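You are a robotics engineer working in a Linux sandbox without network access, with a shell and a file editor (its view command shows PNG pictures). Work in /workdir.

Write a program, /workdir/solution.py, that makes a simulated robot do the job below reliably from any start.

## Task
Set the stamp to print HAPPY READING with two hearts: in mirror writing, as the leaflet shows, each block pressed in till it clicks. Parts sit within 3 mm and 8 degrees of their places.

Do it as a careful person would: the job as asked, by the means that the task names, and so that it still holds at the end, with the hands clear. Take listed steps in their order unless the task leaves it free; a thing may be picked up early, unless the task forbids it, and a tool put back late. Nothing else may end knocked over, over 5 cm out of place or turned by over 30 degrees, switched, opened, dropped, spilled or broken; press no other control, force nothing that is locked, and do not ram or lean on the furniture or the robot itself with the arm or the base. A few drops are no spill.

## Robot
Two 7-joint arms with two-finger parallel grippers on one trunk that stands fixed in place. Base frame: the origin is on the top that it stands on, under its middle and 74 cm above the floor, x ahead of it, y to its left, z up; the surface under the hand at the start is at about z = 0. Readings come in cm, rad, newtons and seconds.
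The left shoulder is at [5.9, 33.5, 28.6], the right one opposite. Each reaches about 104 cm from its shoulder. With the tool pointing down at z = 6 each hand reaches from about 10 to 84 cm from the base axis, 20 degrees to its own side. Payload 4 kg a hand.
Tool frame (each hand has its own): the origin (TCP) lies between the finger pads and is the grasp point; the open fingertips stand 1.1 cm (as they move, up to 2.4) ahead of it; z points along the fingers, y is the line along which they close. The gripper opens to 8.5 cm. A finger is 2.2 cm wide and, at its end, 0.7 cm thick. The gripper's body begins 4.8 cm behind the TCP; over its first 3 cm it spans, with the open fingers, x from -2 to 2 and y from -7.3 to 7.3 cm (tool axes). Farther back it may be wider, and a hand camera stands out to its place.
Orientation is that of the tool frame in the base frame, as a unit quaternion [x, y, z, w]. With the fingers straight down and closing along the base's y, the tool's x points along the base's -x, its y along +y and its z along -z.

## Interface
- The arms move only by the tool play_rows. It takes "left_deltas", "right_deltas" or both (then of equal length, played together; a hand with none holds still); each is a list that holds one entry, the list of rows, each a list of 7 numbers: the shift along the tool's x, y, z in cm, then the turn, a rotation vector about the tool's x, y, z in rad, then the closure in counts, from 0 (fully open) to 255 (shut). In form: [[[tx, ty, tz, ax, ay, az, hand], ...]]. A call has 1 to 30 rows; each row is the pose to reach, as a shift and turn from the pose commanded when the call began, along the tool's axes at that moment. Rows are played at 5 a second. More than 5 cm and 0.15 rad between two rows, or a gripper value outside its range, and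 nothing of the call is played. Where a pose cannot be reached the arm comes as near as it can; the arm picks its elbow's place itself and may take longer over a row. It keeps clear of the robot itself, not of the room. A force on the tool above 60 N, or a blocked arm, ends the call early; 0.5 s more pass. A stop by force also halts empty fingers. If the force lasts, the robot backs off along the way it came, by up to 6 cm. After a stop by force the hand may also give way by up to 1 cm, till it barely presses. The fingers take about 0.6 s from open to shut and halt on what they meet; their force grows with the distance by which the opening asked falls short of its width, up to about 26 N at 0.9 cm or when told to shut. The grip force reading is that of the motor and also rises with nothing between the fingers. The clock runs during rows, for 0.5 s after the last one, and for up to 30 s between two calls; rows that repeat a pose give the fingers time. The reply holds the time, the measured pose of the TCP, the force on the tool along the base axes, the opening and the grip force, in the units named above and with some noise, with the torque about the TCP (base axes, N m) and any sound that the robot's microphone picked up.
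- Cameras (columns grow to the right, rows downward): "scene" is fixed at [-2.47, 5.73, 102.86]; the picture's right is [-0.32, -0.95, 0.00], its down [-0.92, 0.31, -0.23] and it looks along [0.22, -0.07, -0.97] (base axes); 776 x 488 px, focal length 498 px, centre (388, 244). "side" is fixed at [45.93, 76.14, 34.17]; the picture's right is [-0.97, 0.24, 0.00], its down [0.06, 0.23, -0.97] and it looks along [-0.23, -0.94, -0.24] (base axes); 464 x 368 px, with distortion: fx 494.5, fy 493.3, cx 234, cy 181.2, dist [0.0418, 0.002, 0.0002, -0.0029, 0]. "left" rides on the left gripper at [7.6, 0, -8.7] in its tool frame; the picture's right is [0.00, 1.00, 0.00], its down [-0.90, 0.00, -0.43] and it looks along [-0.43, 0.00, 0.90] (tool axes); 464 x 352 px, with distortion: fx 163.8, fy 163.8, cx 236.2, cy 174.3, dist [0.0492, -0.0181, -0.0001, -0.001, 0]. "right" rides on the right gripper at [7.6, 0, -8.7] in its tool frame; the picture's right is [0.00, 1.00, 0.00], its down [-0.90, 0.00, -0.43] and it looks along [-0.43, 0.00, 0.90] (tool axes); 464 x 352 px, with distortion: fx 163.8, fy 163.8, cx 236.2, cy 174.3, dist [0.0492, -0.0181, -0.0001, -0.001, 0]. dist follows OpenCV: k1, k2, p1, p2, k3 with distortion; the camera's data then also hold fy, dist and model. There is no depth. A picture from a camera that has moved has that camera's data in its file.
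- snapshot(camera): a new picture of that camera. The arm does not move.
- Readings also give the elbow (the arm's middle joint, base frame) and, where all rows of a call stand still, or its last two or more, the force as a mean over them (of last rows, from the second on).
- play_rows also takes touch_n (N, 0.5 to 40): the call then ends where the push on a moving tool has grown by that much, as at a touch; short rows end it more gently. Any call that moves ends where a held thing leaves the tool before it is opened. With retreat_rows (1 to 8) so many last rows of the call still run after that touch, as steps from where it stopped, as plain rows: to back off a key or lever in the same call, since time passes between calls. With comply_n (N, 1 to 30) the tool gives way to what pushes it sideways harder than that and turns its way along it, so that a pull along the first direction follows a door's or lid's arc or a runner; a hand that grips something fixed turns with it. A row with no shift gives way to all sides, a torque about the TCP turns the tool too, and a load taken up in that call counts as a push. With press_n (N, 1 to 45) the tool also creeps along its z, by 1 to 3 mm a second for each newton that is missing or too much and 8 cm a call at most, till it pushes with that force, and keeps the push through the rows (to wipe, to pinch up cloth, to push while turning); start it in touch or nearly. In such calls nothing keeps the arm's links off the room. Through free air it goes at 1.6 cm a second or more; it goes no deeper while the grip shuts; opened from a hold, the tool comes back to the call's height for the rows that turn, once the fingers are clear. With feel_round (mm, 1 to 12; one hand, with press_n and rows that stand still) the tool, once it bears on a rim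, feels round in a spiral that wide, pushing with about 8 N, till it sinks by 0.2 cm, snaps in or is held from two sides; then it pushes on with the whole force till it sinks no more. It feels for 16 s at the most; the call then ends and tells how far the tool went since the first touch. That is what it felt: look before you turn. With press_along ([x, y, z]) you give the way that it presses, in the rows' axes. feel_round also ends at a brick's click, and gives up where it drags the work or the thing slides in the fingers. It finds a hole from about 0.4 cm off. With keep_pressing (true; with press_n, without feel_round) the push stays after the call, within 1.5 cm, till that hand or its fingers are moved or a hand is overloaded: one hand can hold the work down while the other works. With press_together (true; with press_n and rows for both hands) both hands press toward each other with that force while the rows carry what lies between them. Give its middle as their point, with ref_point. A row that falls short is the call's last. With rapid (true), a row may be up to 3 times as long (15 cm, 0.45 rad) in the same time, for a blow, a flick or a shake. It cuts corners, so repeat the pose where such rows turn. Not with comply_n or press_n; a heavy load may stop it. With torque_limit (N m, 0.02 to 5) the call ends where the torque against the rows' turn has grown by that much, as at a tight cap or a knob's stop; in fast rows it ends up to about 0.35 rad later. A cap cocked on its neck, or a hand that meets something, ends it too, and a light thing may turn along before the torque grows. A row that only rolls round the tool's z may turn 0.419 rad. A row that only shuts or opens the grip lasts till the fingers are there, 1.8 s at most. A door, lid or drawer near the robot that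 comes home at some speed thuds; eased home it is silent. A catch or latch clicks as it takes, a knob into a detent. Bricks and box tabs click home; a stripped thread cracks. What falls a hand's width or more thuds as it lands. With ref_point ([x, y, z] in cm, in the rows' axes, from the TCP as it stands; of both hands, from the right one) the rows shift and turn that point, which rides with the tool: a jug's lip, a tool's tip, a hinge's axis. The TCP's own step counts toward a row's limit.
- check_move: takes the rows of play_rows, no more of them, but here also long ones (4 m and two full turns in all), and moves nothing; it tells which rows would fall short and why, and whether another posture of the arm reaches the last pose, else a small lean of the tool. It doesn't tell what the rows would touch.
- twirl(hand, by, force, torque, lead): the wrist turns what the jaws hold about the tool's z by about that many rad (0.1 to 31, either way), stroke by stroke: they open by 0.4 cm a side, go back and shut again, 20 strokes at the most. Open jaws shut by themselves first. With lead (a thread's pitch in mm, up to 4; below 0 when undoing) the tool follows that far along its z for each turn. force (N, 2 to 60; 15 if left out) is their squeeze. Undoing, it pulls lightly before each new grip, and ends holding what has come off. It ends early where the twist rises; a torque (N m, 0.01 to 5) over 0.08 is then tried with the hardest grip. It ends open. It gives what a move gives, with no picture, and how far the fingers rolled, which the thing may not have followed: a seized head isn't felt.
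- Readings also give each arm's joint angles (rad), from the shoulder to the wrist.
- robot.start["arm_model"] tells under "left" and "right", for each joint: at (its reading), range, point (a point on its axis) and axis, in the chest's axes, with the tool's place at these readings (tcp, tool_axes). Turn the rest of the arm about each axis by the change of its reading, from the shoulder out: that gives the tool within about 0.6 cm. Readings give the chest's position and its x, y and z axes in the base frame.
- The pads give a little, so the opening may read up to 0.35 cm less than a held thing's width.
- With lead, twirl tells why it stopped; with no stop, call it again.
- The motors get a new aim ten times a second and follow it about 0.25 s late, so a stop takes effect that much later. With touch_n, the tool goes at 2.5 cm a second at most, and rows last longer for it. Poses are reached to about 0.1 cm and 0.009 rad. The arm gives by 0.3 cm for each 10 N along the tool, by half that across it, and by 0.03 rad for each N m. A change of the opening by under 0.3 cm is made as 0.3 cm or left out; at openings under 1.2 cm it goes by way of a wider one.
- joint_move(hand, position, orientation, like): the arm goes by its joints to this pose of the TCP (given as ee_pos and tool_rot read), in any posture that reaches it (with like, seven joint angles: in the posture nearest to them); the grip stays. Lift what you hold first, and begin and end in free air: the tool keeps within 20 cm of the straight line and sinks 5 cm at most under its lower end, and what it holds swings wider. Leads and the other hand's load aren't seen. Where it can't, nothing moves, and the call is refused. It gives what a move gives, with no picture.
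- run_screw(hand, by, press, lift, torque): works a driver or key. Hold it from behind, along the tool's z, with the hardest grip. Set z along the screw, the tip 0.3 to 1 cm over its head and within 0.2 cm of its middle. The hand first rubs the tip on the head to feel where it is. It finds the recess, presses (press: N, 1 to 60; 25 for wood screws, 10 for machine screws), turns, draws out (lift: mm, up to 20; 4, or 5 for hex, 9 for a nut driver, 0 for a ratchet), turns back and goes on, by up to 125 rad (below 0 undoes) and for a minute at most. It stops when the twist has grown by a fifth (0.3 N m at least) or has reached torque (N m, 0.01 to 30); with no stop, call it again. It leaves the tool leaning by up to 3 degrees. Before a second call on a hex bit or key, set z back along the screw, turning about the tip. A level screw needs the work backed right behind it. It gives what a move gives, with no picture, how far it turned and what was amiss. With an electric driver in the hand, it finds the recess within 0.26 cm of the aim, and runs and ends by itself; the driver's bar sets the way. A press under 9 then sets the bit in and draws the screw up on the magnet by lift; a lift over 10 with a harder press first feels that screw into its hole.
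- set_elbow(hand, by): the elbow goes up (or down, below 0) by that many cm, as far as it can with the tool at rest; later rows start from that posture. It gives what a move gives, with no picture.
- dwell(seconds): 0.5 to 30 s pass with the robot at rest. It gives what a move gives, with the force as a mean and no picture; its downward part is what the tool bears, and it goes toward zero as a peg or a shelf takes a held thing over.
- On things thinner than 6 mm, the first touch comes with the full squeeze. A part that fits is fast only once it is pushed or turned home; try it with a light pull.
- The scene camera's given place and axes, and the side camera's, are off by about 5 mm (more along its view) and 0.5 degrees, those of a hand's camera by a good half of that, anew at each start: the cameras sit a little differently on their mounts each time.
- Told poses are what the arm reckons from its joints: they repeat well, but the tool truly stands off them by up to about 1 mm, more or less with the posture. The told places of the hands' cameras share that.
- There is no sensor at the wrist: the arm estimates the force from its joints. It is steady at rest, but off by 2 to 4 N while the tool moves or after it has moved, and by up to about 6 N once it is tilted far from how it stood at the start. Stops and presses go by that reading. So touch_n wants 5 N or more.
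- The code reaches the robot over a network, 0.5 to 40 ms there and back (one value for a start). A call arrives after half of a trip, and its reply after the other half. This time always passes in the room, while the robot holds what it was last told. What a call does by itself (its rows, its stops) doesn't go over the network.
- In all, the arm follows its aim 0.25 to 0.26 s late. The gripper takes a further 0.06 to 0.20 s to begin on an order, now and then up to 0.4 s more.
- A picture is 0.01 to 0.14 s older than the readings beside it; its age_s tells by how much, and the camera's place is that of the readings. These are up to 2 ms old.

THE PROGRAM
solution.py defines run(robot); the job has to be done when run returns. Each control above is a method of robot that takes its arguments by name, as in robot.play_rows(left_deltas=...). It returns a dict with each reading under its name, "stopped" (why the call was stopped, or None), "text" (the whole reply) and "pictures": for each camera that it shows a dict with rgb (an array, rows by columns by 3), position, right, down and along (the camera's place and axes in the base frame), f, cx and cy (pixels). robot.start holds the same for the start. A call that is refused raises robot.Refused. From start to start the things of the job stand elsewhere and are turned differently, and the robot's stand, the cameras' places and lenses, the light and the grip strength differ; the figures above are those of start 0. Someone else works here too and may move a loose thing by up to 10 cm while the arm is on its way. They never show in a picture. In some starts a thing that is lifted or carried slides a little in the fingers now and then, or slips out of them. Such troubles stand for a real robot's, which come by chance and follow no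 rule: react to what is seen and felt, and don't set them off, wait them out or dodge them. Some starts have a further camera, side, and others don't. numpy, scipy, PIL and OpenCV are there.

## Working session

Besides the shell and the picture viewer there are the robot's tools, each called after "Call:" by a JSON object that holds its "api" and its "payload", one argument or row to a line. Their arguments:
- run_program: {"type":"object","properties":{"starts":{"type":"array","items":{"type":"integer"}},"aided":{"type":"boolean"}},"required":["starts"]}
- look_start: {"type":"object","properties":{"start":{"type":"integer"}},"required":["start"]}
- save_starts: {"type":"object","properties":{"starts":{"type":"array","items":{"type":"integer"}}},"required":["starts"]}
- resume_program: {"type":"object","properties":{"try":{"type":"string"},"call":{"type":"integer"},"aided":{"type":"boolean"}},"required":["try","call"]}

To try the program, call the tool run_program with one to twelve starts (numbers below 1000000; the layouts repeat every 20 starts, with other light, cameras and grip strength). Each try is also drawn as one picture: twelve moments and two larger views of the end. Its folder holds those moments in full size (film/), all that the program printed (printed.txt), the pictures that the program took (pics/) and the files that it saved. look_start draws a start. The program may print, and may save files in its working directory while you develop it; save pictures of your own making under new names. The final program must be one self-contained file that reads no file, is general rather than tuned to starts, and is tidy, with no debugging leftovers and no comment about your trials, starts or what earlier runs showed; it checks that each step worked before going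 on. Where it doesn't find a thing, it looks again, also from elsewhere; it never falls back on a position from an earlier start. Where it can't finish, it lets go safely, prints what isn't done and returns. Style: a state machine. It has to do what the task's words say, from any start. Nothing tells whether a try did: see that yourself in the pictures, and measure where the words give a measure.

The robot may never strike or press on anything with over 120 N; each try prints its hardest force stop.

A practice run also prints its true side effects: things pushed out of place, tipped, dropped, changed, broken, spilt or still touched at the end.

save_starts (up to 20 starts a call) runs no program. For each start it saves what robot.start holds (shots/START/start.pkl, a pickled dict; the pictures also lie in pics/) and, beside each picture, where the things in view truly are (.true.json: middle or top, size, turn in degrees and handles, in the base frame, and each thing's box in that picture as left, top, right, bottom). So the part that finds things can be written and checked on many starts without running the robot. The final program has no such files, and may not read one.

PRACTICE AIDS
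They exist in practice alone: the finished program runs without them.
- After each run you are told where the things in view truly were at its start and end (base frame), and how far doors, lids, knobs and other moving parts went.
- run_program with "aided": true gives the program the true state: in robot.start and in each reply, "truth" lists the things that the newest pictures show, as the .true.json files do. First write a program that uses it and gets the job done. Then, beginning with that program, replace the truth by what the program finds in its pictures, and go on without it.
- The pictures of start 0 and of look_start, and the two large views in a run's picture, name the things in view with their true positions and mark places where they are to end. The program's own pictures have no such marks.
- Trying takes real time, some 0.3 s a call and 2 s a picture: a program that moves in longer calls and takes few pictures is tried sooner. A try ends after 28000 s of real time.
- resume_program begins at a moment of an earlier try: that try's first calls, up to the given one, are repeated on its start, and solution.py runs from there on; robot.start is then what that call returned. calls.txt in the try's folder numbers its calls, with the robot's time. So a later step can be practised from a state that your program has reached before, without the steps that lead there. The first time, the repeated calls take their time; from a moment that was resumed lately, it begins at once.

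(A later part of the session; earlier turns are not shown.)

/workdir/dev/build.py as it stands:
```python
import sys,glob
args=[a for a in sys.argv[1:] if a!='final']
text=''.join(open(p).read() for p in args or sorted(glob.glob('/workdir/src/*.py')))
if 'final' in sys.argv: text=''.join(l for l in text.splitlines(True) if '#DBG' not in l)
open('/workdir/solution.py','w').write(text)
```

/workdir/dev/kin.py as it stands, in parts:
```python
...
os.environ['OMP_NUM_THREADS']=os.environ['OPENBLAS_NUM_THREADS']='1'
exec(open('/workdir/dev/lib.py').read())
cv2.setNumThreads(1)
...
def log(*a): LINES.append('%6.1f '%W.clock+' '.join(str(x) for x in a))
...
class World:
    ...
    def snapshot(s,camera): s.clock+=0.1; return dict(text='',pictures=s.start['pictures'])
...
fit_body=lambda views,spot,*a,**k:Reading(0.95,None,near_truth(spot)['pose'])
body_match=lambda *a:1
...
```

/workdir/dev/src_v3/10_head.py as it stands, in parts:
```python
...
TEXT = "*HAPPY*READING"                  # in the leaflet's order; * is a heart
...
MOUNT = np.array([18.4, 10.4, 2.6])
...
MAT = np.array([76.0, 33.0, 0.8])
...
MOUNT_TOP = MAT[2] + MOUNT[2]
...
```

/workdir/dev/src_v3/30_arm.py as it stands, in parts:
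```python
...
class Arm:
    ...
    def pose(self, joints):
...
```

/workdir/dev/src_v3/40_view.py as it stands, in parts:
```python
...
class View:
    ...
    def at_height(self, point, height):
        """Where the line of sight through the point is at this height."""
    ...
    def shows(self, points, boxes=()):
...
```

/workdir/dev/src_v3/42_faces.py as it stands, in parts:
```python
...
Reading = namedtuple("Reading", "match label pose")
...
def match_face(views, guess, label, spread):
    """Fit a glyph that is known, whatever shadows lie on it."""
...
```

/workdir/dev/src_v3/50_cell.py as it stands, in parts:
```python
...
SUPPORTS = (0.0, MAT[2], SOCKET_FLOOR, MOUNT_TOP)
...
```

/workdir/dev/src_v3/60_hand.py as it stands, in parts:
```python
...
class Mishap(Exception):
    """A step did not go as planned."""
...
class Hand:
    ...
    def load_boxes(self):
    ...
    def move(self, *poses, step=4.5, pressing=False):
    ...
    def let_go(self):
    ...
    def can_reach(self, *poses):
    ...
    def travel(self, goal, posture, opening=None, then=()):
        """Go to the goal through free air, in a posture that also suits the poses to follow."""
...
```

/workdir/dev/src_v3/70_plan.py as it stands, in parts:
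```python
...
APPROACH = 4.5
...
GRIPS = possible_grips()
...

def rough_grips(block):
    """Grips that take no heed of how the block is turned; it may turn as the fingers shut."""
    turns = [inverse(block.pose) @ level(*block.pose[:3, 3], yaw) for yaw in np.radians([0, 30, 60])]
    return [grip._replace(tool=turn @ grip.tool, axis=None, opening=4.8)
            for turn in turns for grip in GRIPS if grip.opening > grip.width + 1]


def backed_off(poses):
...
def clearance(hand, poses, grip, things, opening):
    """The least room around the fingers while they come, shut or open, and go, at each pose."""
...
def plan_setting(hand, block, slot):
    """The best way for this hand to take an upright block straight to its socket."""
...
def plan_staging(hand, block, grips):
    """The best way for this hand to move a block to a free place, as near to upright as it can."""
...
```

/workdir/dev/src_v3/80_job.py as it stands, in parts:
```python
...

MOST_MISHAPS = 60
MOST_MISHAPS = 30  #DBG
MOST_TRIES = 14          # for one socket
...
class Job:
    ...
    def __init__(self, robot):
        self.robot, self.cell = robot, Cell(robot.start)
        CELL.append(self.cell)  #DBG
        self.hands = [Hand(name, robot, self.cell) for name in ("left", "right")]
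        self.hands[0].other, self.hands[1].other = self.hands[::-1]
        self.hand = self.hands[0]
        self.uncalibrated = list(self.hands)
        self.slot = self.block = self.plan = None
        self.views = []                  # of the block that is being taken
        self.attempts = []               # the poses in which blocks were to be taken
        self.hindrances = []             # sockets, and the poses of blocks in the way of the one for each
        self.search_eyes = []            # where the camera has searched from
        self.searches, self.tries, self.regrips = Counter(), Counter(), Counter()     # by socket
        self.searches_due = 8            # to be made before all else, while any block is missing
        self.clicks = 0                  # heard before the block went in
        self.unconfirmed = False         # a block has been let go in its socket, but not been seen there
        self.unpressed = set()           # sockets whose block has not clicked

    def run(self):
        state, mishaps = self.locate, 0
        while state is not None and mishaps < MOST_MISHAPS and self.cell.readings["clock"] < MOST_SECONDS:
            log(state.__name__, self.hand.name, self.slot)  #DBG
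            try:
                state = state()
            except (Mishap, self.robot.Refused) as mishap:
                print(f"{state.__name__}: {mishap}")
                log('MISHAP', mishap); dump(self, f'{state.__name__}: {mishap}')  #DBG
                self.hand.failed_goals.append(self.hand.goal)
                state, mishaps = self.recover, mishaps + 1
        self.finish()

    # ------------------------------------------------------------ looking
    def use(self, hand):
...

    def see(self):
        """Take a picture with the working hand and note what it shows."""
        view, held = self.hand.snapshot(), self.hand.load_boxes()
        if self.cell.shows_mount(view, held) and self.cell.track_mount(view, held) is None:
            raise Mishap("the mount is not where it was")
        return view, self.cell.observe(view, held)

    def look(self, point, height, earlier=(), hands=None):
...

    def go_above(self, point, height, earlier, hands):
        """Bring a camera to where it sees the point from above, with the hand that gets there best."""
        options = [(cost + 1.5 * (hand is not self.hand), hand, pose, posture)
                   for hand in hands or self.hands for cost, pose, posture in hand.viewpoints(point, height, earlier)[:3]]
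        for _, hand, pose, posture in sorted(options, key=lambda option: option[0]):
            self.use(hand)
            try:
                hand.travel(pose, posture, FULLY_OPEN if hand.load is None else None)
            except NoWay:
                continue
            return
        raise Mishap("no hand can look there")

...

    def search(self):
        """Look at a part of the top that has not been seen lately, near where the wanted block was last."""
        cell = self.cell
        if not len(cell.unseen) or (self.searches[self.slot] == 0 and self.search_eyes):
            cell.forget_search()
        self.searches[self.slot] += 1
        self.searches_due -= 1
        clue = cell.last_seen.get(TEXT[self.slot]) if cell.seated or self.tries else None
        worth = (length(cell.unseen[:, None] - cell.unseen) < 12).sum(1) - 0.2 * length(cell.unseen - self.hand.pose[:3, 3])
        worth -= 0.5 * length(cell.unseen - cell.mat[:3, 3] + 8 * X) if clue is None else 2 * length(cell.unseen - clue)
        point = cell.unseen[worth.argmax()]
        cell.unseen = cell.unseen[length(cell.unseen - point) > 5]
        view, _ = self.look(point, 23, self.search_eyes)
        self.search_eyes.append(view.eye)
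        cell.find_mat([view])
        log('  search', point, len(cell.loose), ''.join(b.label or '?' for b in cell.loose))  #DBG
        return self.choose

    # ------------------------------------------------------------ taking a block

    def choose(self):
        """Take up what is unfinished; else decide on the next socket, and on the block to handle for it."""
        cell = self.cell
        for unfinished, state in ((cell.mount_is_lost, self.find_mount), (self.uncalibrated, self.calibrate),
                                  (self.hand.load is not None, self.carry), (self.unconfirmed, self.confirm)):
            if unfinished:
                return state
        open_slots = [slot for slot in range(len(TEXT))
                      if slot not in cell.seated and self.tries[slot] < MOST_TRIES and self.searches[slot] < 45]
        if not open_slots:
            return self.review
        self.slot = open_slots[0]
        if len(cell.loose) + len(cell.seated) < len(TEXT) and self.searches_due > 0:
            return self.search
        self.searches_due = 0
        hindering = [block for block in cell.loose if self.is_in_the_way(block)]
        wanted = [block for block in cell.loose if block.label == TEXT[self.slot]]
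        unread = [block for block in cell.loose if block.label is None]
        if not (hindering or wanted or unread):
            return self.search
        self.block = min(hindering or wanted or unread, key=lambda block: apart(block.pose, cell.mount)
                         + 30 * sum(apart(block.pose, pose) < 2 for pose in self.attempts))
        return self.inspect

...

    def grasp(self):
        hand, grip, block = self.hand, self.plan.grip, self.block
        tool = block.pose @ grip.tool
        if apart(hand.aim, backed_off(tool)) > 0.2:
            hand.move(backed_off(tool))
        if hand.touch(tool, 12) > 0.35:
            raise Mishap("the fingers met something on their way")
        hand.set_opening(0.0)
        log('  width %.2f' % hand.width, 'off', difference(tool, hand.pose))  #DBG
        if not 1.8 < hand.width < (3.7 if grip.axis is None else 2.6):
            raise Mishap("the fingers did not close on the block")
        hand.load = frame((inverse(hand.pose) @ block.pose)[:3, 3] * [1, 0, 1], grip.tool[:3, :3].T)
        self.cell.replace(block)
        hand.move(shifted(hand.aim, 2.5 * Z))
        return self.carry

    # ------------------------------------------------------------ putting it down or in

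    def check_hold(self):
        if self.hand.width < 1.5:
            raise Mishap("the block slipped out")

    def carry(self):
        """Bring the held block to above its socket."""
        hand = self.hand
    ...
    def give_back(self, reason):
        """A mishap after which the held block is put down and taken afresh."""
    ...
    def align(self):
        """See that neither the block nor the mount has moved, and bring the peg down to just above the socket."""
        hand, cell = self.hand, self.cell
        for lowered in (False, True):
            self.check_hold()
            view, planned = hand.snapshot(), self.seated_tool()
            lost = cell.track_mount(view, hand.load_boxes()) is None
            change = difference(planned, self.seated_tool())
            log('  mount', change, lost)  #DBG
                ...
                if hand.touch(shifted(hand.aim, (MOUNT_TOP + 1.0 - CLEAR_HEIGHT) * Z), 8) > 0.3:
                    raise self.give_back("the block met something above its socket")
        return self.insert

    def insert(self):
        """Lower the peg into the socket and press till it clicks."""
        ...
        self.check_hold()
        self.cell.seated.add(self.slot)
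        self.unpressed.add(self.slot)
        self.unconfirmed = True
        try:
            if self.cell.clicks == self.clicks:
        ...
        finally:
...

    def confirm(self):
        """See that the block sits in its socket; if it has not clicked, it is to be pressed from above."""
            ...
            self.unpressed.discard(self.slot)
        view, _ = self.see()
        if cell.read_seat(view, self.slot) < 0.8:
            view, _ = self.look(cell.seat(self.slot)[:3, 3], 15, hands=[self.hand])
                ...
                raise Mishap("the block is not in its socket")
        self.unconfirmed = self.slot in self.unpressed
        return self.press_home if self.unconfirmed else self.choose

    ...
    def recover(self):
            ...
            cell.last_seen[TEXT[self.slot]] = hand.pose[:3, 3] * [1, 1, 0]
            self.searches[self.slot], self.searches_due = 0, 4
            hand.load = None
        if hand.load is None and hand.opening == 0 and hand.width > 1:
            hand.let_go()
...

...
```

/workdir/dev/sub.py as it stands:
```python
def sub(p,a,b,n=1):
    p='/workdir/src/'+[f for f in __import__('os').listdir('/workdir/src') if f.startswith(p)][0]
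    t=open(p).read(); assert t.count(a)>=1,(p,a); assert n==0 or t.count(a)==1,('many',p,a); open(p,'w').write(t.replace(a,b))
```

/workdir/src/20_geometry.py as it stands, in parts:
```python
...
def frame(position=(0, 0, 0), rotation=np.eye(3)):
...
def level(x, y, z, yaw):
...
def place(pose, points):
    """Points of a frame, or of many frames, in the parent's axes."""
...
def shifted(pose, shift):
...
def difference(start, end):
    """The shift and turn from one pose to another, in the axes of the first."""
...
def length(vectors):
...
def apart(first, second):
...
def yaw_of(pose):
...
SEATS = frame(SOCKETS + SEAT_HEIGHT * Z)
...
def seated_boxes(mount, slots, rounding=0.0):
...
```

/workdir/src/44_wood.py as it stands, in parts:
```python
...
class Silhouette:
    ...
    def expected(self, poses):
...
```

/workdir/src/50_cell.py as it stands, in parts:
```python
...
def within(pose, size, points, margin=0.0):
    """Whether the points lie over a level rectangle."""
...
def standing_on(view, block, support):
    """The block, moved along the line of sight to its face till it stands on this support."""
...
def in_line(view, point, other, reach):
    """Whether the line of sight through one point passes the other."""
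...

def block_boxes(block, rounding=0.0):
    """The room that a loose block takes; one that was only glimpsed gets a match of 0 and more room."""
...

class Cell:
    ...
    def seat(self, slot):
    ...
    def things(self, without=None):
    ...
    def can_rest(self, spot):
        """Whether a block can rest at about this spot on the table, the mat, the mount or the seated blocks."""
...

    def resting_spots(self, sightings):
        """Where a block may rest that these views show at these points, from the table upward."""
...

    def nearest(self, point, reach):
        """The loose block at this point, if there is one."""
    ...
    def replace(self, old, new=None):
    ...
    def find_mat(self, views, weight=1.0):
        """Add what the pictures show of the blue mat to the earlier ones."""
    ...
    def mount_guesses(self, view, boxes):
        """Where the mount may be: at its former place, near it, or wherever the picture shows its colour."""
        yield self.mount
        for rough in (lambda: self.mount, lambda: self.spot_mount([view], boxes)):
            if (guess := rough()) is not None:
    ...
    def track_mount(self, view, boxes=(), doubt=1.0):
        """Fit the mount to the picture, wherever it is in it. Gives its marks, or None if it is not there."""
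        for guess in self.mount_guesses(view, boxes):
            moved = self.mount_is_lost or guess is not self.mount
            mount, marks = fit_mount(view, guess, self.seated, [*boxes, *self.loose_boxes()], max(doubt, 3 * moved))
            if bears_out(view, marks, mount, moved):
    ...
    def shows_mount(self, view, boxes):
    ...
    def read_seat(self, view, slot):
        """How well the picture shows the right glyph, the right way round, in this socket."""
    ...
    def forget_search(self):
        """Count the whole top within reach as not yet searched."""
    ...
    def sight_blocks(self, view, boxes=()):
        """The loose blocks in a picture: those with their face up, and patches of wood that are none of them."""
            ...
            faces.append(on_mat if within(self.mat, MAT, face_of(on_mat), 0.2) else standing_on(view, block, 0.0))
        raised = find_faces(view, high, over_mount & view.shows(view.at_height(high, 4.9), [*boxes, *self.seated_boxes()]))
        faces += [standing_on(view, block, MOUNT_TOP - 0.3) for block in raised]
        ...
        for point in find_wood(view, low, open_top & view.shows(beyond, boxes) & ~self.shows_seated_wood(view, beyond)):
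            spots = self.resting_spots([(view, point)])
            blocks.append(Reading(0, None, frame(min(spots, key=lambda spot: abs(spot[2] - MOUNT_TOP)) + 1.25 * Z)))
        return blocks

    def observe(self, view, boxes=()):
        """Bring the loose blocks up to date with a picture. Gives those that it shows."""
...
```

```bash
cd /workdir && cat > /tmp/e.py <<'E'
import sys,re; sys.path.insert(0,'/workdir/dev')
from sub import sub
def cut(prefix,a,b,new):
    import glob; p=glob.glob(f'/workdir/src/{prefix}*')[0]; s=open(p).read(); i=s.index(a); k=s.index(b,i); open(p,'w').write(s[:i]+new+s[k:])
sub('50','''        yield self.mount
        for rough''','''        yield level(*self.mount[:2, 3], MOUNT_TOP, yaw_of(self.mount))
        for rough''')
sub('50','''        for guess in self.mount_guesses(view, boxes):
            moved = self.mount_is_lost or guess is not self.mount
''','''        for attempt, guess in enumerate(self.mount_guesses(view, boxes)):
            moved = self.mount_is_lost or attempt > 0
''')
sub('50','view.shows(view.at_height(high, 4.9), [*boxes, *self.seated_boxes()])','view.shows(view.at_height(high, 4.7), [*boxes, *self.seated_boxes(0.1)])')
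cut('50','    def resting_spots','    def nearest','''    def resting_spots(self, view, point):
        """Where a block may rest that the picture shows at this point."""
        spots = [np.append(view.at_height(point, height + 1.25)[:2], height) for height in (0.0, MAT[2], MOUNT_TOP, STAMP_TOP)]
        return [spot for spot in spots if self.can_rest(spot)] or spots[1:2]

    def is_on_mount(self, block):
        return within(self.mount, MOUNT, block.pose[:3, 3], 0.3)

''')
sub('50','''            spots = self.resting_spots([(view, point)])
            blocks.append(Reading(0, None, frame(min(spots, key=lambda spot: abs(spot[2] - MOUNT_TOP)) + 1.25 * Z)))
''','''            spot = min(self.resting_spots(view, point), key=lambda spot: abs(spot[2] - MOUNT_TOP))
            blocks.append(Reading(0, None, frame(spot + 1.25 * Z)))
''')
sub('50','''def block_boxes(''','''def sighted(view, blocks, expected, reach):
    """That one of the blocks in a picture which shows nearest to an expected one, if any does."""
    point = expected.pose[:3, 3]
    there = [block for block in blocks if in_line(view, block.pose[:3, 3], point, reach)]
    return min(there, key=lambda block: length(view.at_height(block.pose[:3, 3], point[2]) - point), default=None)


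def block_boxes(''')
sub('70','''def rough_grips(block):''','''def rough_grips(block, mount):''')
sub('70','''level(*block.pose[:3, 3], yaw) for yaw in''','''level(*block.pose[:3, 3], yaw_of(mount) + yaw) for yaw in''')
# ---- job
sub('80','''        self.attempts = []               # the poses in which blocks were to be taken
''','''        self.failures = []               # the poses of blocks that could not be taken
''')
sub('80','''        self.searches_due = 8            # to be made before all else, while any block is missing
''','''        self.clues = []                  # places where something may have fallen
''')
sub('80','''                self.hand.failed_goals.append(self.hand.goal)
''','''                self.hand.failed_goals.append(self.hand.goal)
                if state in (self.inspect, self.examine, self.decide, self.approach, self.grasp):
                    self.failures.append(self.block.pose)
''')
sub('80','''    def see(self):
        """Take a picture with the working hand and note what it shows."""
        view, held = self.hand.snapshot(), self.hand.load_boxes()
        if self.cell.shows_mount(view, held) and self.cell.track_mount(view, held) is None:
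            raise Mishap("the mount is not where it was")
        return view, self.cell.observe(view, held)
''','''    def see(self, known=()):
        """Take a picture with the working hand and note what it shows beside the held block and the known boxes."""
        view, boxes = self.hand.snapshot(), [*self.hand.load_boxes(), *known]
        if self.cell.shows_mount(view, boxes) and self.cell.track_mount(view, boxes) is None:
            raise Mishap("the mount is not where it was")
        return view, self.cell.observe(view, boxes)
''')
sub('80','def go_above(self, point, height, earlier, hands):','def go_above(self, point, height, earlier, hands=None):')
cut('80','    def search(self):','    # ------------------------------------------------------------ taking','''    def search(self):
        """Look where something may have fallen, or else at a part of the top that has not been seen lately."""
        self.searches[self.slot] += 1
        view, _ = self.look(self.clues.pop() if self.clues else self.unsearched_point(), 23, self.search_eyes)
        self.search_eyes.append(view.eye)
        self.cell.find_mat([view])
        log('  search', len(self.cell.loose), ''.join(b.label or '?' for b in self.cell.loose))  #DBG
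        return self.choose

    def unsearched_point(self):
        """The most promising point to search next: near where the wanted block was last, or else near the middle."""
        cell = self.cell
        if not len(cell.unseen) or (self.searches[self.slot] == 1 and self.search_eyes):
            cell.forget_search()
        last = cell.last_seen.get(TEXT[self.slot]) if self.tries else None
        worth = (length(cell.unseen[:, None] - cell.unseen) < 12).sum(1) - 0.2 * length(cell.unseen - self.hand.pose[:3, 3])
        worth -= 0.5 * length(cell.unseen - cell.mat[:3, 3] + 8 * X) if last is None else 2 * length(cell.unseen - last)
        point = cell.unseen[worth.argmax()]
        cell.unseen = cell.unseen[length(cell.unseen - point) > 5]
        return point

''')
cut('80','        if len(cell.loose) + len(cell.seated) < len(TEXT) and self.searches_due','    def grasp(self):','''        surveyed = len(cell.loose) + len(cell.seated) >= len(TEXT) or len(self.search_eyes) >= 8 or self.tries
        hindering = [block for block in cell.loose if self.is_in_the_way(block) and self.failures_at(block) < 6]
        wanted = [block for block in cell.loose if block.label == TEXT[self.slot]]
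        unread = [block for block in cell.loose if block.label is None and self.failures_at(block) <= self.searches[self.slot]]
        if self.clues or not surveyed or not (hindering or wanted or unread):
            return self.search
        self.block = min(hindering or wanted or unread,
                         key=lambda block: apart(block.pose, cell.mount) + 30 * self.failures_at(block))
        return self.inspect

    def failures_at(self, block):
        return sum(length((pose - block.pose)[:2, 3]) < 2 for pose in self.failures)

    def is_in_the_way(self, block):
        return (self.cell.is_on_mount(block)
                or any(slot == self.slot and apart(block.pose, pose) < 1.5 for slot, pose in self.hindrances))

    def best_plan(self, block):
        """Straight to the socket if the block is the wanted one and can go there, or else to a free place."""
        def best(plans):
            return min(filter(None, plans), key=lambda plan: plan.cost + 1.5 * (plan.hand is not self.hand), default=None)

        def exact():
            plan = best(plan_setting(hand, block, self.slot) for hand in self.hands if block.label == TEXT[self.slot])
            return plan if plan and plan.cost < 18 else best([plan] + [plan_staging(hand, block, GRIPS) for hand in self.hands])

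        def rough():
            return best(plan_staging(hand, block, rough_grips(block, self.cell.mount)) for hand in self.hands)

        doubtful = block.match < 0.7 or self.failures_at(block) in (2, 4, 6)
        return rough() or exact() if doubtful else exact() or rough()

    def update_block(self, block):
        """Note a better reading of the chosen block."""
        self.cell.replace(self.block)
        self.cell.replace(self.cell.nearest(block.pose[:3, 3], 1.4), block)
        self.block = block

    def inspect(self):
        """Look at the chosen block from straight above."""
        cell, point = self.cell, self.block.pose[:3, 3]
        plan = self.block.label and self.best_plan(self.block)
        view, seen = self.look(point, 15, hands=plan and [plan.hand])
        self.views, block = [view], sighted(view, seen, self.block, 2.2)
        if block is None and (self.block.label or not cell.is_on_mount(self.block)):
            cell.replace(self.block)
            raise Mishap("a block is not where it was seen")
        self.update_block(block or self.block)
        log('  block', self.block.label, '%.2f' % self.block.match, self.block.pose[:3, 3])  #DBG
        if self.block.label is None or cell.is_on_mount(self.block):
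            return self.examine
        needed = self.block.label == TEXT[self.slot] or self.is_in_the_way(self.block)
        return self.decide if needed and not self.clues else self.choose

    def examine(self):
        """Look from two more sides at a block that is not simply standing on the mat or the table."""
        cell = self.cell
        for _ in range(2):
            self.go_above(self.block.pose[:3, 3], 15, [view.eye for view in self.views])
            self.views.append(self.hand.snapshot())
        if self.block.label:
            slot = int(apart(cell.mount @ SEATS, self.block.pose).argmin())
            if all(cell.read_seat(view, slot) > 0.8 for view in self.views):
                cell.replace(self.block)
                self.slot, self.clicks = slot, cell.clicks
                self.note_seated()
                return self.confirm
            standing = self.fit_standing(self.views[-1])
            self.update_block(standing if standing.match > 0.8 else self.block._replace(match=0.5))
            return self.decide
        self.update_block(self.fit_lying(self.views))
        cell.observe(self.views[0], block_boxes(self.block, 0.3))
        if self.block.match < 0.8:
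            self.update_block(self.fit_lying(self.views))      # now apart from any block that it touches
        if self.block.match < 0.45:
            cell.replace(self.block)
            raise Mishap("what looked like a block is none")
        return self.decide

    def fit_standing(self, view):
        """The chosen block by its glyph in the first picture and this one, on whatever support suits both."""
        fits = [match_face([self.views[0], view], standing_on(self.views[0], self.block, support).pose,
                           self.block.label, [0.3, 0.3, 0, 0, 0, 0.1]) for support in SUPPORTS]
        return max(fits, key=lambda fit: fit.match)

    def fit_lying(self, views):
        """The chosen block by its wood; it matches no better than the last picture bears it out."""
        clear = functools.partial(self.cell.clear_of_others, self.block)
        fits = [fit_body(views, spot, clear) for spot in self.cell.resting_spots(views[0], self.block.pose[:3, 3])]
        body = max(fits, key=lambda fit: fit.match)
        log('  body %.2f last %.2f tilt %.0f' % (body.match, body_match(views[-1], body.pose, clear), np.degrees(np.arccos(np.clip(body.pose[2, 2], -1, 1)))), body.pose[:3, 3], len(fits))  #DBG
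        return body._replace(match=min(body.match, body_match(views[-1], body.pose, clear)))

    def decide(self):
        """Plan the grip; where there is none, the neighbours are to be cleared away first."""
        if self.tries[self.slot] >= MOST_TRIES:
            return self.choose
        self.tries[self.slot] += 1
        self.plan = self.best_plan(self.block)
        if self.plan is not None:
            log('  plan', self.plan.hand.name, 'cost %.1f' % self.plan.cost, 'set' if self.plan.rest is None else 'stage', 'angle', self.plan.grip.angle, 'open %.1f' % self.plan.grip.opening)  #DBG
            return self.approach
        self.hindrances += [(self.slot, other.pose) for other in self.cell.loose if 0 < apart(other.pose, self.block.pose) < 6]
        raise Mishap("there is no way to take the block")

    def measure(self, view):
        """The chosen block by the earlier pictures and this one, or None if they do not agree."""
        block = self.block
        if self.plan.grip.axis is None:
            return block if sighted(view, self.cell.sight_blocks(view), block, 1.8) else None
        if block.label:
            standing = self.fit_standing(view)
            return standing if standing.match > 0.8 else None
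        body = self.fit_lying(self.views + [view])
        agrees = body.pose[:3, 2] @ block.pose[:3, 2] > 0.97 and apart(body.pose, block.pose) < 0.35
        return None if body.match < 0.7 else block if agrees else body

    def approach(self):
        """Go to just short of the block, and see that it still lies as planned with room around it."""
        hand, grip, planned = self.plan.hand, self.plan.grip, self.block
        self.use(hand)
        tool = planned.pose @ grip.tool
        hand.travel(backed_off(tool), self.plan.posture, grip.opening, [tool, shifted(tool, APPROACH * Z)])
        view, _ = self.see(block_boxes(planned, 0.3))
        block = self.measure(view)
        if block is None:
            self.cell.observe(view)
            raise Mishap("the block does not lie as it did")
        log('  near %.2f' % block.match, difference(planned.pose, block.pose), 'z %.2f' % block.pose[2, 3])  #DBG
        self.update_block(block)
        tool = block.pose @ grip.tool
        as_planned = length(difference(planned.pose, block.pose)[3:]) < 0.2 and hand.can_reach(tool)
        room = clearance(hand, tool[None], grip, self.cell.things(block), grip.opening)[0]
        return self.grasp if as_planned and room > 0.05 else self.decide

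''')
sub('80','''        hand.move(shifted(hand.aim, 2.5 * Z))
        return self.carry
''','''        hand.move(shifted(hand.aim, 2.5 * Z))
        if self.cell.is_on_mount(block):
            try:
                self.see()
            except Mishap:
                hand.move(tool, pressing=True)
                hand.let_go()
                raise Mishap("the mount came up with the block") from None
        self.failures = [pose for pose in self.failures if apart(pose, block.pose) > 3]
        return self.carry
''')
sub('80','''                    raise self.give_back("the block met something above its socket")''','''                    self.clues.append(cell.seat(self.slot)[:3, 3])
                    raise self.give_back("the block met something above its socket")''')
sub('80','''        self.cell.seated.add(self.slot)
        self.unpressed.add(self.slot)
        self.unconfirmed = True
        try:''','''        self.note_seated()
        try:''')
sub('80','''    def confirm(self):''','''    def note_seated(self):
        self.cell.seated.add(self.slot)
        self.unpressed.add(self.slot)
        self.unconfirmed = True

    def confirm(self):''')
cut('80','''        view, _ = self.see()
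        if cell.read_seat(view, self.slot) < 0.8:''','        self.unconfirmed = self.slot in self.unpressed','''        views = [self.see()[0]]
        while cell.read_seat(views[-1], self.slot) < 0.8:
            if len(views) == 4:
                cell.seated.discard(self.slot)
                self.unpressed.discard(self.slot)
                self.unconfirmed = False
                self.clues.append(cell.seat(self.slot)[:3, 3])
                raise Mishap("the block is not in its socket")
            views.append(self.look(cell.seat(self.slot)[:3, 3], 15, [view.eye for view in views], [self.hand])[0])
''')
sub('80','''            self.searches[self.slot], self.searches_due = 0, 4
            hand.load = None
''','''            self.clues += 2 * [hand.pose[:3, 3] * [1, 1, 0] + 2 * Z]
            cell.forget_search()
            hand.load = None
''')
sub('80','MOST_MISHAPS = 60','MOST_MISHAPS = 100')
E
python3 /tmp/e.py && python3 dev/build.py && cat dev/kin.py | head -120
```

```text
"""Kinematic stand-in for the robot with oracle perception: tests planning and the state machine."""
import os
os.environ['OMP_NUM_THREADS']=os.environ['OPENBLAS_NUM_THREADS']='1'
exec(open('/workdir/dev/lib.py').read())
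cv2.setNumThreads(1)
LAY=pickle.load(open('/workdir/dev/layouts.pkl','rb'))
LINES=[]
def log(*a): LINES.append('%6.1f '%W.clock+' '.join(str(x) for x in a))
def record(*a): pass
class Halt(Exception): pass
HALT=[]
def dump(job,why):
    W.mishaps.append(why)
    if any(h in why for h in HALT): raise Halt(why)
def make_world(n,seed):
    rng=np.random.default_rng(seed*100+n); L=LAY[n]; mat=L['mat']; mount=tpose(L['mount'],MOUNT_TOP)
    labels=list(TEXT); rng.shuffle(labels); blocks=[]
    src=list(L['blocks'])
    shift=np.zeros(3)
    def sup(p): return MAT[2]*within(mat,MAT,p,0.0)
    for k,label in enumerate(labels):
        o=src[k] if k<len(src) else None
        for _ in range(500):
            if o is not None and _==0 and seed%2==0: p=np.array(o['centre'][:2]+[0.]); 
            elif o is not None and _<50: p=np.array(o['centre'][:2]+[0.])+np.r_[rng.normal(0,3,2),0]
            else: p=place(mat,np.array([[rng.uniform(-34,34),rng.uniform(-14,10),0]]))[0]*[1,1,0]
            ok=not within(mount,MOUNT,p,2.2) and all(length((b['pose'][:3,3]-p)[:2])>3.3 for b in blocks) and within(mat,MAT,p,1.6)==within(mat,MAT,p,-1.6)
            ok=ok and length(p[:2])>8.3 and min(length(p[:2]-[5.9,s*33.5]) for s in (1,-1))>7.4 and p[0]>-0.5 and (place(inverse(mat),p[None])[0,1]<11.5)
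            if ok or (o is not None and _==0 and seed%2==0): break
        tilt=o['tilt'] if o else 0
        rest={0:RESTS[0],180:RESTS[1],90:RESTS[rng.integers(2,4)],60:RESTS[rng.integers(4,6)]}[tilt if tilt in (0,180,90,60) else 0]
        yaw=np.radians(o['yaw']) if o and seed==0 else rng.uniform(-np.pi,np.pi)
        blocks.append(dict(label=label,pose=resting(spin(Z,yaw)@rest,p+sup(p)*Z)))
    return mat,mount,blocks
class World:
    class Refused(Exception): pass
    def __init__(s,n,seed):
        s.start=pickle.load(open(f'/workdir/shots/{n}/start.pkl','rb')); s.mat,s.mount,s.blocks=make_world(n,seed)
        s.clock=0; s.mishaps=[]; s.hits=[]; s.held={}; s.seated=[]; s.swings=0
        s.arm={h:Arm(s.start['arm_model'][h],np.array(s.start['chest position'])) for h in ('left','right')}
        s.q={h:np.array(s.start[h+'_joint angles']) for h in s.arm}; s.w={h:8.5 for h in s.arm}
        s.aim={h:s.arm[h].pose(s.q[h]) for h in s.arm}; s.start.update(s.reply())
    def reply(s,text='',stopped=None):
        r=dict(clock=s.clock,text=text,stopped=stopped)
        for h in s.arm:
            p=s.arm[h].pose(s.q[h]); r.update({h+'_ee_pos':p[:3,3],h+'_tool_rot':Rotation.from_matrix(p[:3,:3]).as_quat(),h+'_joint angles':s.q[h],h+'_width':s.w[h],h+'_ft_force':[0,0,0]})
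        return r
    def check(s,h,qs):
        poses=s.arm[h].forward(qs)[0]; pts=place(poses,gripper_skin(round(s.w[h],1)))
        if h in s.held: pts=np.concatenate([pts,place(poses@s.held[h][1],BLOCK_SKIN)],1)
        oth='left' if h=='right' else 'right'
        things=[bx for b in s.blocks if h not in s.held or b is not s.held[h][0] for bx in moved_boxes(b['pose'],BLOCK_BOXES)]
        g=gap(pts,things+TRUNK+s.arm[oth].boxes(*s.q[oth])+s.arm[h].pedestal+[TABLE],1.0).min()
        if g<-0.08: s.hits.append((round(s.clock),round(g,2))); log('HIT',g)
    def play_rows(s,left_deltas=None,right_deltas=None,**o):
        h='left' if left_deltas else 'right'; rows=np.array((left_deltas or right_deltas)[0]); arm=s.arm[h]
        poses=s.aim[h]@frame(rows[:,:3],Rotation.from_rotvec(rows[:,3:6]).as_matrix())
        d=difference(np.concatenate([s.aim[h][None],poses[:-1]]),poses)
        assert len(rows)<=30 and length(d[:,:3]).max()<=5 and length(d[:,3:]).max()<=0.15,(length(d[:,:3]).max(),length(d[:,3:]).max())
        want=8.5*(1-rows[-1,6]/255); text=''
        if h in s.held and want>s.w[h]:
            b=s.held.pop(h)[0]
            if abs(b['pose'][2,3]-MOUNT_TOP-SEAT_HEIGHT)<0.3: s.seated.append(b)
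        if h not in s.held: s.w[h]=want if want>0 else s.w[h]
        qs=np.clip(arm.follow(s.q[h],poses),*arm.limits.T); s.check(h,qs); s.q[h]=qs[-1]; s.aim[h]=poses[-1]; s.clock+=0.5+0.2*len(rows)
        tool=arm.pose(s.q[h])
        if want==0 and h not in s.held:
            near=[b for b in s.blocks if apart(b["pose"],tool)<3.2 and not any(b is x for x in s.seated)]
            s.w[h]=0
            if near:
                b=min(near,key=lambda b:apart(b['pose'],tool)); s.held[h]=(b,inverse(tool)@b['pose']); s.w[h]=float(np.abs(tool[:3,1]@b['pose'][:3,:3])@BLOCK)
        if h in s.held:
            b=s.held[h][0]; b['pose']=tool@s.held[h][1]
            if within(s.mount,MOUNT,b['pose'][:3,3]) and b['pose'][2,3]<MOUNT_TOP+SEAT_HEIGHT+0.3: text='heard: snap'
        return s.reply(text)
    def joint_move(s,hand,position,orientation,like):
        qs=np.linspace(s.q[hand],like,10); s.check(hand,qs); s.clock+=1+1.5*np.abs(qs[0]-qs[-1]).max(); s.q[hand]=qs[-1]; s.aim[hand]=s.arm[hand].pose(qs[-1]); s.swings+=1+99*(hand in s.held)
        return s.reply()
    def check_move(s,**k): return dict(text='every row is in reach')
    def snapshot(s,camera): s.clock+=0.1; return dict(text='',pictures=s.start['pictures'])
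def lying(): return [b for b in W.blocks if not any(b is x for x in W.seated) and not any(b is x[0] for x in W.held.values())]
def oracle(self,view,boxes):
    out=[]
    for b in lying():
        p=b['pose'][:3,3]; up=b['pose'][2,2]>0.99
        if length((p-view.eye)[:2])<1.3*(view.eye[2]-3) and view.shows(place(b['pose'],FACE) if up else p[None],[*boxes,*self.stamp()]).mean()>0.75:
            out.append(Reading(0.95,b['label'],b['pose']) if up else Reading(0,None,frame(p)))
    return out
def near_truth(p): return min(lying(),key=lambda b:length(b['pose'][:3,3]-p))
def _track(self,view,boxes=(),doubt=1): self.mount=W.mount; return 1
def _mat(self,views,weight=1): self.mat=W.mat; return True
Cell.sight_blocks=oracle; Cell.track_mount=_track; Cell.find_mat=_mat; Cell.spot_mount=lambda s,v,b=():W.mount; Cell.read_seat=lambda s,v,k:1
calibrate=lambda views,marks,mount:(np.eye(4),W.mount,0.1)
fit_body=lambda views,spot,*a,**k:Reading(0.95,None,near_truth(spot)['pose'])
body_match=lambda *a:1
Job.measure=lambda s,view:s.block._replace(match=0.95,pose=near_truth(s.block.pose[:3,3])['pose'])
Job.check_load=lambda s,view:None
_View=View
class View(_View):
    def __init__(s,picture,pose,blinds,cast=0):
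        k=picture['rgb'].shape
        if k not in CACHE: CACHE[k]=vars(_View(picture,pose,[]))
        vars(s).update(CACHE[k]); s.pose,s.blinds=pose,list(blinds)
CACHE={}
def trial(n,seed):
    global W,J
    W=World(n,seed); LINES.clear(); CELL.clear(); t=time.process_time()
    import io,contextlib
    with contextlib.redirect_stdout(io.StringIO()): J=Job(W); J.run()
    good=sum(any(b['label']==TEXT[k] and apart(b['pose'],W.mount@SEATS[k])<0.4 for b in W.seated) for k in range(14))
    open(f'/tmp/kin_{n}_{seed}.log','w').write('\n'.join(LINES))
    print(n,seed,'seated',good,'clock %.0f cpu %.0f'%(W.clock,time.process_time()-t),'swings',W.swings,'stages',sum(' put [' in l for l in LINES),'hits',W.hits[:4],dict(Counter(W.mishaps)),flush=True)
if __name__=='__main__':
    for seed in eval(sys.argv[2]):
        for n in eval(sys.argv[1]): trial(n,seed)
```

```bash
cd /workdir && ls && ls src dev && wc -l src/* && cat dev/build.py && cat dev/kin.py
```

```text
dev
pics
runs
shots
solution.py
src
start0
dev:
__pycache__
a.png
b.png
build.py
cam.py
collect.py
corr.pkl
data.py
drops.py
glyphs.pkl
kin.py
layouts.pkl
lib.py
mont.py
sc0.png
sc1.png
sc2.png
sc3.png
src_v1
src_v2
src_v3
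sub.py
t_body.py
t_grip.py
t_lost.py
t_sight.py
xlib.py

src:
10_head.py
15_dbg.py
20_geometry.py
30_arm.py
40_view.py
42_faces.py
43_mount.py
44_wood.py
50_cell.py
60_hand.py
70_plan.py
80_job.py
    32 src/10_head.py
    25 src/15_dbg.py
   137 src/20_geometry.py
   119 src/30_arm.py
   101 src/40_view.py
   142 src/42_faces.py
   106 src/43_mount.py
   103 src/44_wood.py
   216 src/50_cell.py
   311 src/60_hand.py
   153 src/70_plan.py
   532 src/80_job.py
  1977 total
import sys,glob
args=[a for a in sys.argv[1:] if a!='final']
text=''.join(open(p).read() for p in args or sorted(glob.glob('/workdir/src/*.py')))
if 'final' in sys.argv: text=''.join(l for l in text.splitlines(True) if '#DBG' not in l)
open('/workdir/solution.py','w').write(text)
"""Kinematic stand-in for the robot with oracle perception: tests planning and the state machine."""
import os
os.environ['OMP_NUM_THREADS']=os.environ['OPENBLAS_NUM_THREADS']='1'
exec(open('/workdir/dev/lib.py').read())
cv2.setNumThreads(1)
LAY=pickle.load(open('/workdir/dev/layouts.pkl','rb'))
LINES=[]
def log(*a): LINES.append('%6.1f '%W.clock+' '.join(str(x) for x in a))
def record(*a): pass
class Halt(Exception): pass
HALT=[]
def dump(job,why):
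    W.mishaps.append(why)
    if any(h in why for h in HALT): raise Halt(why)
def make_world(n,seed):
    rng=np.random.default_rng(seed*100+n); L=LAY[n]; mat=L['mat']; mount=tpose(L['mount'],MOUNT_TOP)
    labels=list(TEXT); rng.shuffle(labels); blocks=[]
    src=list(L['blocks'])
    shift=np.zeros(3)
    def sup(p): return MAT[2]*within(mat,MAT,p,0.0)
    for k,label in enumerate(labels):
        o=src[k] if k<len(src) else None
        for _ in range(500):
            if o is not None and _==0 and seed%2==0: p=np.array(o['centre'][:2]+[0.]); 
            elif o is not None and _<50: p=np.array(o['centre'][:2]+[0.])+np.r_[rng.normal(0,3,2),0]
            else: p=place(mat,np.array([[rng.uniform(-34,34),rng.uniform(-14,10),0]]))[0]*[1,1,0]
            ok=not within(mount,MOUNT,p,2.2) and all(length((b['pose'][:3,3]-p)[:2])>3.3 for b in blocks) and within(mat,MAT,p,1.6)==within(mat,MAT,p,-1.6)
            ok=ok and length(p[:2])>8.3 and min(length(p[:2]-[5.9,s*33.5]) for s in (1,-1))>7.4 and p[0]>-0.5 and (place(inverse(mat),p[None])[0,1]<11.5)
            if ok or (o is not None and _==0 and seed%2==0): break
        tilt=o['tilt'] if o else 0
        rest={0:RESTS[0],180:RESTS[1],90:RESTS[rng.integers(2,4)],60:RESTS[rng.integers(4,6)]}[tilt if tilt in (0,180,90,60) else 0]
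        yaw=np.radians(o['yaw']) if o and seed==0 else rng.uniform(-np.pi,np.pi)
        blocks.append(dict(label=label,pose=resting(spin(Z,yaw)@rest,p+sup(p)*Z)))
    return mat,mount,blocks
class World:
    class Refused(Exception): pass
    def __init__(s,n,seed):
        s.start=pickle.load(open(f'/workdir/shots/{n}/start.pkl','rb')); s.mat,s.mount,s.blocks=make_world(n,seed)
        s.clock=0; s.mishaps=[]; s.hits=[]; s.held={}; s.seated=[]; s.swings=0
        s.arm={h:Arm(s.start['arm_model'][h],np.array(s.start['chest position'])) for h in ('left','right')}
        s.q={h:np.array(s.start[h+'_joint angles']) for h in s.arm}; s.w={h:8.5 for h in s.arm}
        s.aim={h:s.arm[h].pose(s.q[h]) for h in s.arm}; s.start.update(s.reply())
    def reply(s,text='',stopped=None):
        r=dict(clock=s.clock,text=text,stopped=stopped)
        for h in s.arm:
            p=s.arm[h].pose(s.q[h]); r.update({h+'_ee_pos':p[:3,3],h+'_tool_rot':Rotation.from_matrix(p[:3,:3]).as_quat(),h+'_joint angles':s.q[h],h+'_width':s.w[h],h+'_ft_force':[0,0,0]})
        return r
    def check(s,h,qs):
        poses=s.arm[h].forward(qs)[0]; pts=place(poses,gripper_skin(round(s.w[h],1)))
        if h in s.held: pts=np.concatenate([pts,place(poses@s.held[h][1],BLOCK_SKIN)],1)
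        oth='left' if h=='right' else 'right'
        things=[bx for b in s.blocks if h not in s.held or b is not s.held[h][0] for bx in moved_boxes(b['pose'],BLOCK_BOXES)]
        g=gap(pts,things+TRUNK+s.arm[oth].boxes(*s.q[oth])+s.arm[h].pedestal+[TABLE],1.0).min()
        if g<-0.08: s.hits.append((round(s.clock),round(g,2))); log('HIT',g)
    def play_rows(s,left_deltas=None,right_deltas=None,**o):
        h='left' if left_deltas else 'right'; rows=np.array((left_deltas or right_deltas)[0]); arm=s.arm[h]
        poses=s.aim[h]@frame(rows[:,:3],Rotation.from_rotvec(rows[:,3:6]).as_matrix())
        d=difference(np.concatenate([s.aim[h][None],poses[:-1]]),poses)
        assert len(rows)<=30 and length(d[:,:3]).max()<=5 and length(d[:,3:]).max()<=0.15,(length(d[:,:3]).max(),length(d[:,3:]).max())
        want=8.5*(1-rows[-1,6]/255); text=''
        if h in s.held and want>s.w[h]:
            b=s.held.pop(h)[0]
            if abs(b['pose'][2,3]-MOUNT_TOP-SEAT_HEIGHT)<0.3: s.seated.append(b)
        if h not in s.held: s.w[h]=want if want>0 else s.w[h]
        qs=np.clip(arm.follow(s.q[h],poses),*arm.limits.T); s.check(h,qs); s.q[h]=qs[-1]; s.aim[h]=poses[-1]; s.clock+=0.5+0.2*len(rows)
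        tool=arm.pose(s.q[h])
        if want==0 and h not in s.held:
            near=[b for b in s.blocks if apart(b["pose"],tool)<3.2 and not any(b is x for x in s.seated)]
            s.w[h]=0
            if near:
                b=min(near,key=lambda b:apart(b['pose'],tool)); s.held[h]=(b,inverse(tool)@b['pose']); s.w[h]=float(np.abs(tool[:3,1]@b['pose'][:3,:3])@BLOCK)
        if h in s.held:
            b=s.held[h][0]; b['pose']=tool@s.held[h][1]
            if within(s.mount,MOUNT,b['pose'][:3,3]) and b['pose'][2,3]<MOUNT_TOP+SEAT_HEIGHT+0.3: text='heard: snap'
        return s.reply(text)
    def joint_move(s,hand,position,orientation,like):
        qs=np.linspace(s.q[hand],like,10); s.check(hand,qs); s.clock+=1+1.5*np.abs(qs[0]-qs[-1]).max(); s.q[hand]=qs[-1]; s.aim[hand]=s.arm[hand].pose(qs[-1]); s.swings+=1+99*(hand in s.held)
        return s.reply()
    def check_move(s,**k): return dict(text='every row is in reach')
    def snapshot(s,camera): s.clock+=0.1; return dict(text='',pictures=s.start['pictures'])
def lying(): return [b for b in W.blocks if not any(b is x for x in W.seated) and not any(b is x[0] for x in W.held.values())]
def oracle(self,view,boxes):
    out=[]
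    for b in lying():
        p=b['pose'][:3,3]; up=b['pose'][2,2]>0.99
        if length((p-view.eye)[:2])<1.3*(view.eye[2]-3) and view.shows(place(b['pose'],FACE) if up else p[None],[*boxes,*self.stamp()]).mean()>0.75:
            out.append(Reading(0.95,b['label'],b['pose']) if up else Reading(0,None,frame(p)))
    return out
def near_truth(p): return min(lying(),key=lambda b:length(b['pose'][:3,3]-p))
def _track(self,view,boxes=(),doubt=1): self.mount=W.mount; return 1
def _mat(self,views,weight=1): self.mat=W.mat; return True
Cell.sight_blocks=oracle; Cell.track_mount=_track; Cell.find_mat=_mat; Cell.spot_mount=lambda s,v,b=():W.mount; Cell.read_seat=lambda s,v,k:1
calibrate=lambda views,marks,mount:(np.eye(4),W.mount,0.1)
fit_body=lambda views,spot,*a,**k:Reading(0.95,None,near_truth(spot)['pose'])
body_match=lambda *a:1
Job.measure=lambda s,view:s.block._replace(match=0.95,pose=near_truth(s.block.pose[:3,3])['pose'])
Job.check_load=lambda s,view:None
_View=View
class View(_View):
    def __init__(s,picture,pose,blinds,cast=0):
        k=picture['rgb'].shape
        if k not in CACHE: CACHE[k]=vars(_View(picture,pose,[]))
        vars(s).update(CACHE[k]); s.pose,s.blinds=pose,list(blinds)
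CACHE={}
def trial(n,seed):
    global W,J
    W=World(n,seed); LINES.clear(); CELL.clear(); t=time.process_time()
    import io,contextlib
    with contextlib.redirect_stdout(io.StringIO()): J=Job(W); J.run()
    good=sum(any(b['label']==TEXT[k] and apart(b['pose'],W.mount@SEATS[k])<0.4 for b in W.seated) for k in range(14))
    open(f'/tmp/kin_{n}_{seed}.log','w').write('\n'.join(LINES))
    print(n,seed,'seated',good,'clock %.0f cpu %.0f'%(W.clock,time.process_time()-t),'swings',W.swings,'stages',sum(' put [' in l for l in LINES),'hits',W.hits[:4],dict(Counter(W.mishaps)),flush=True)
if __name__=='__main__':
    for seed in eval(sys.argv[2]):
        for n in eval(sys.argv[1]): trial(n,seed)
```

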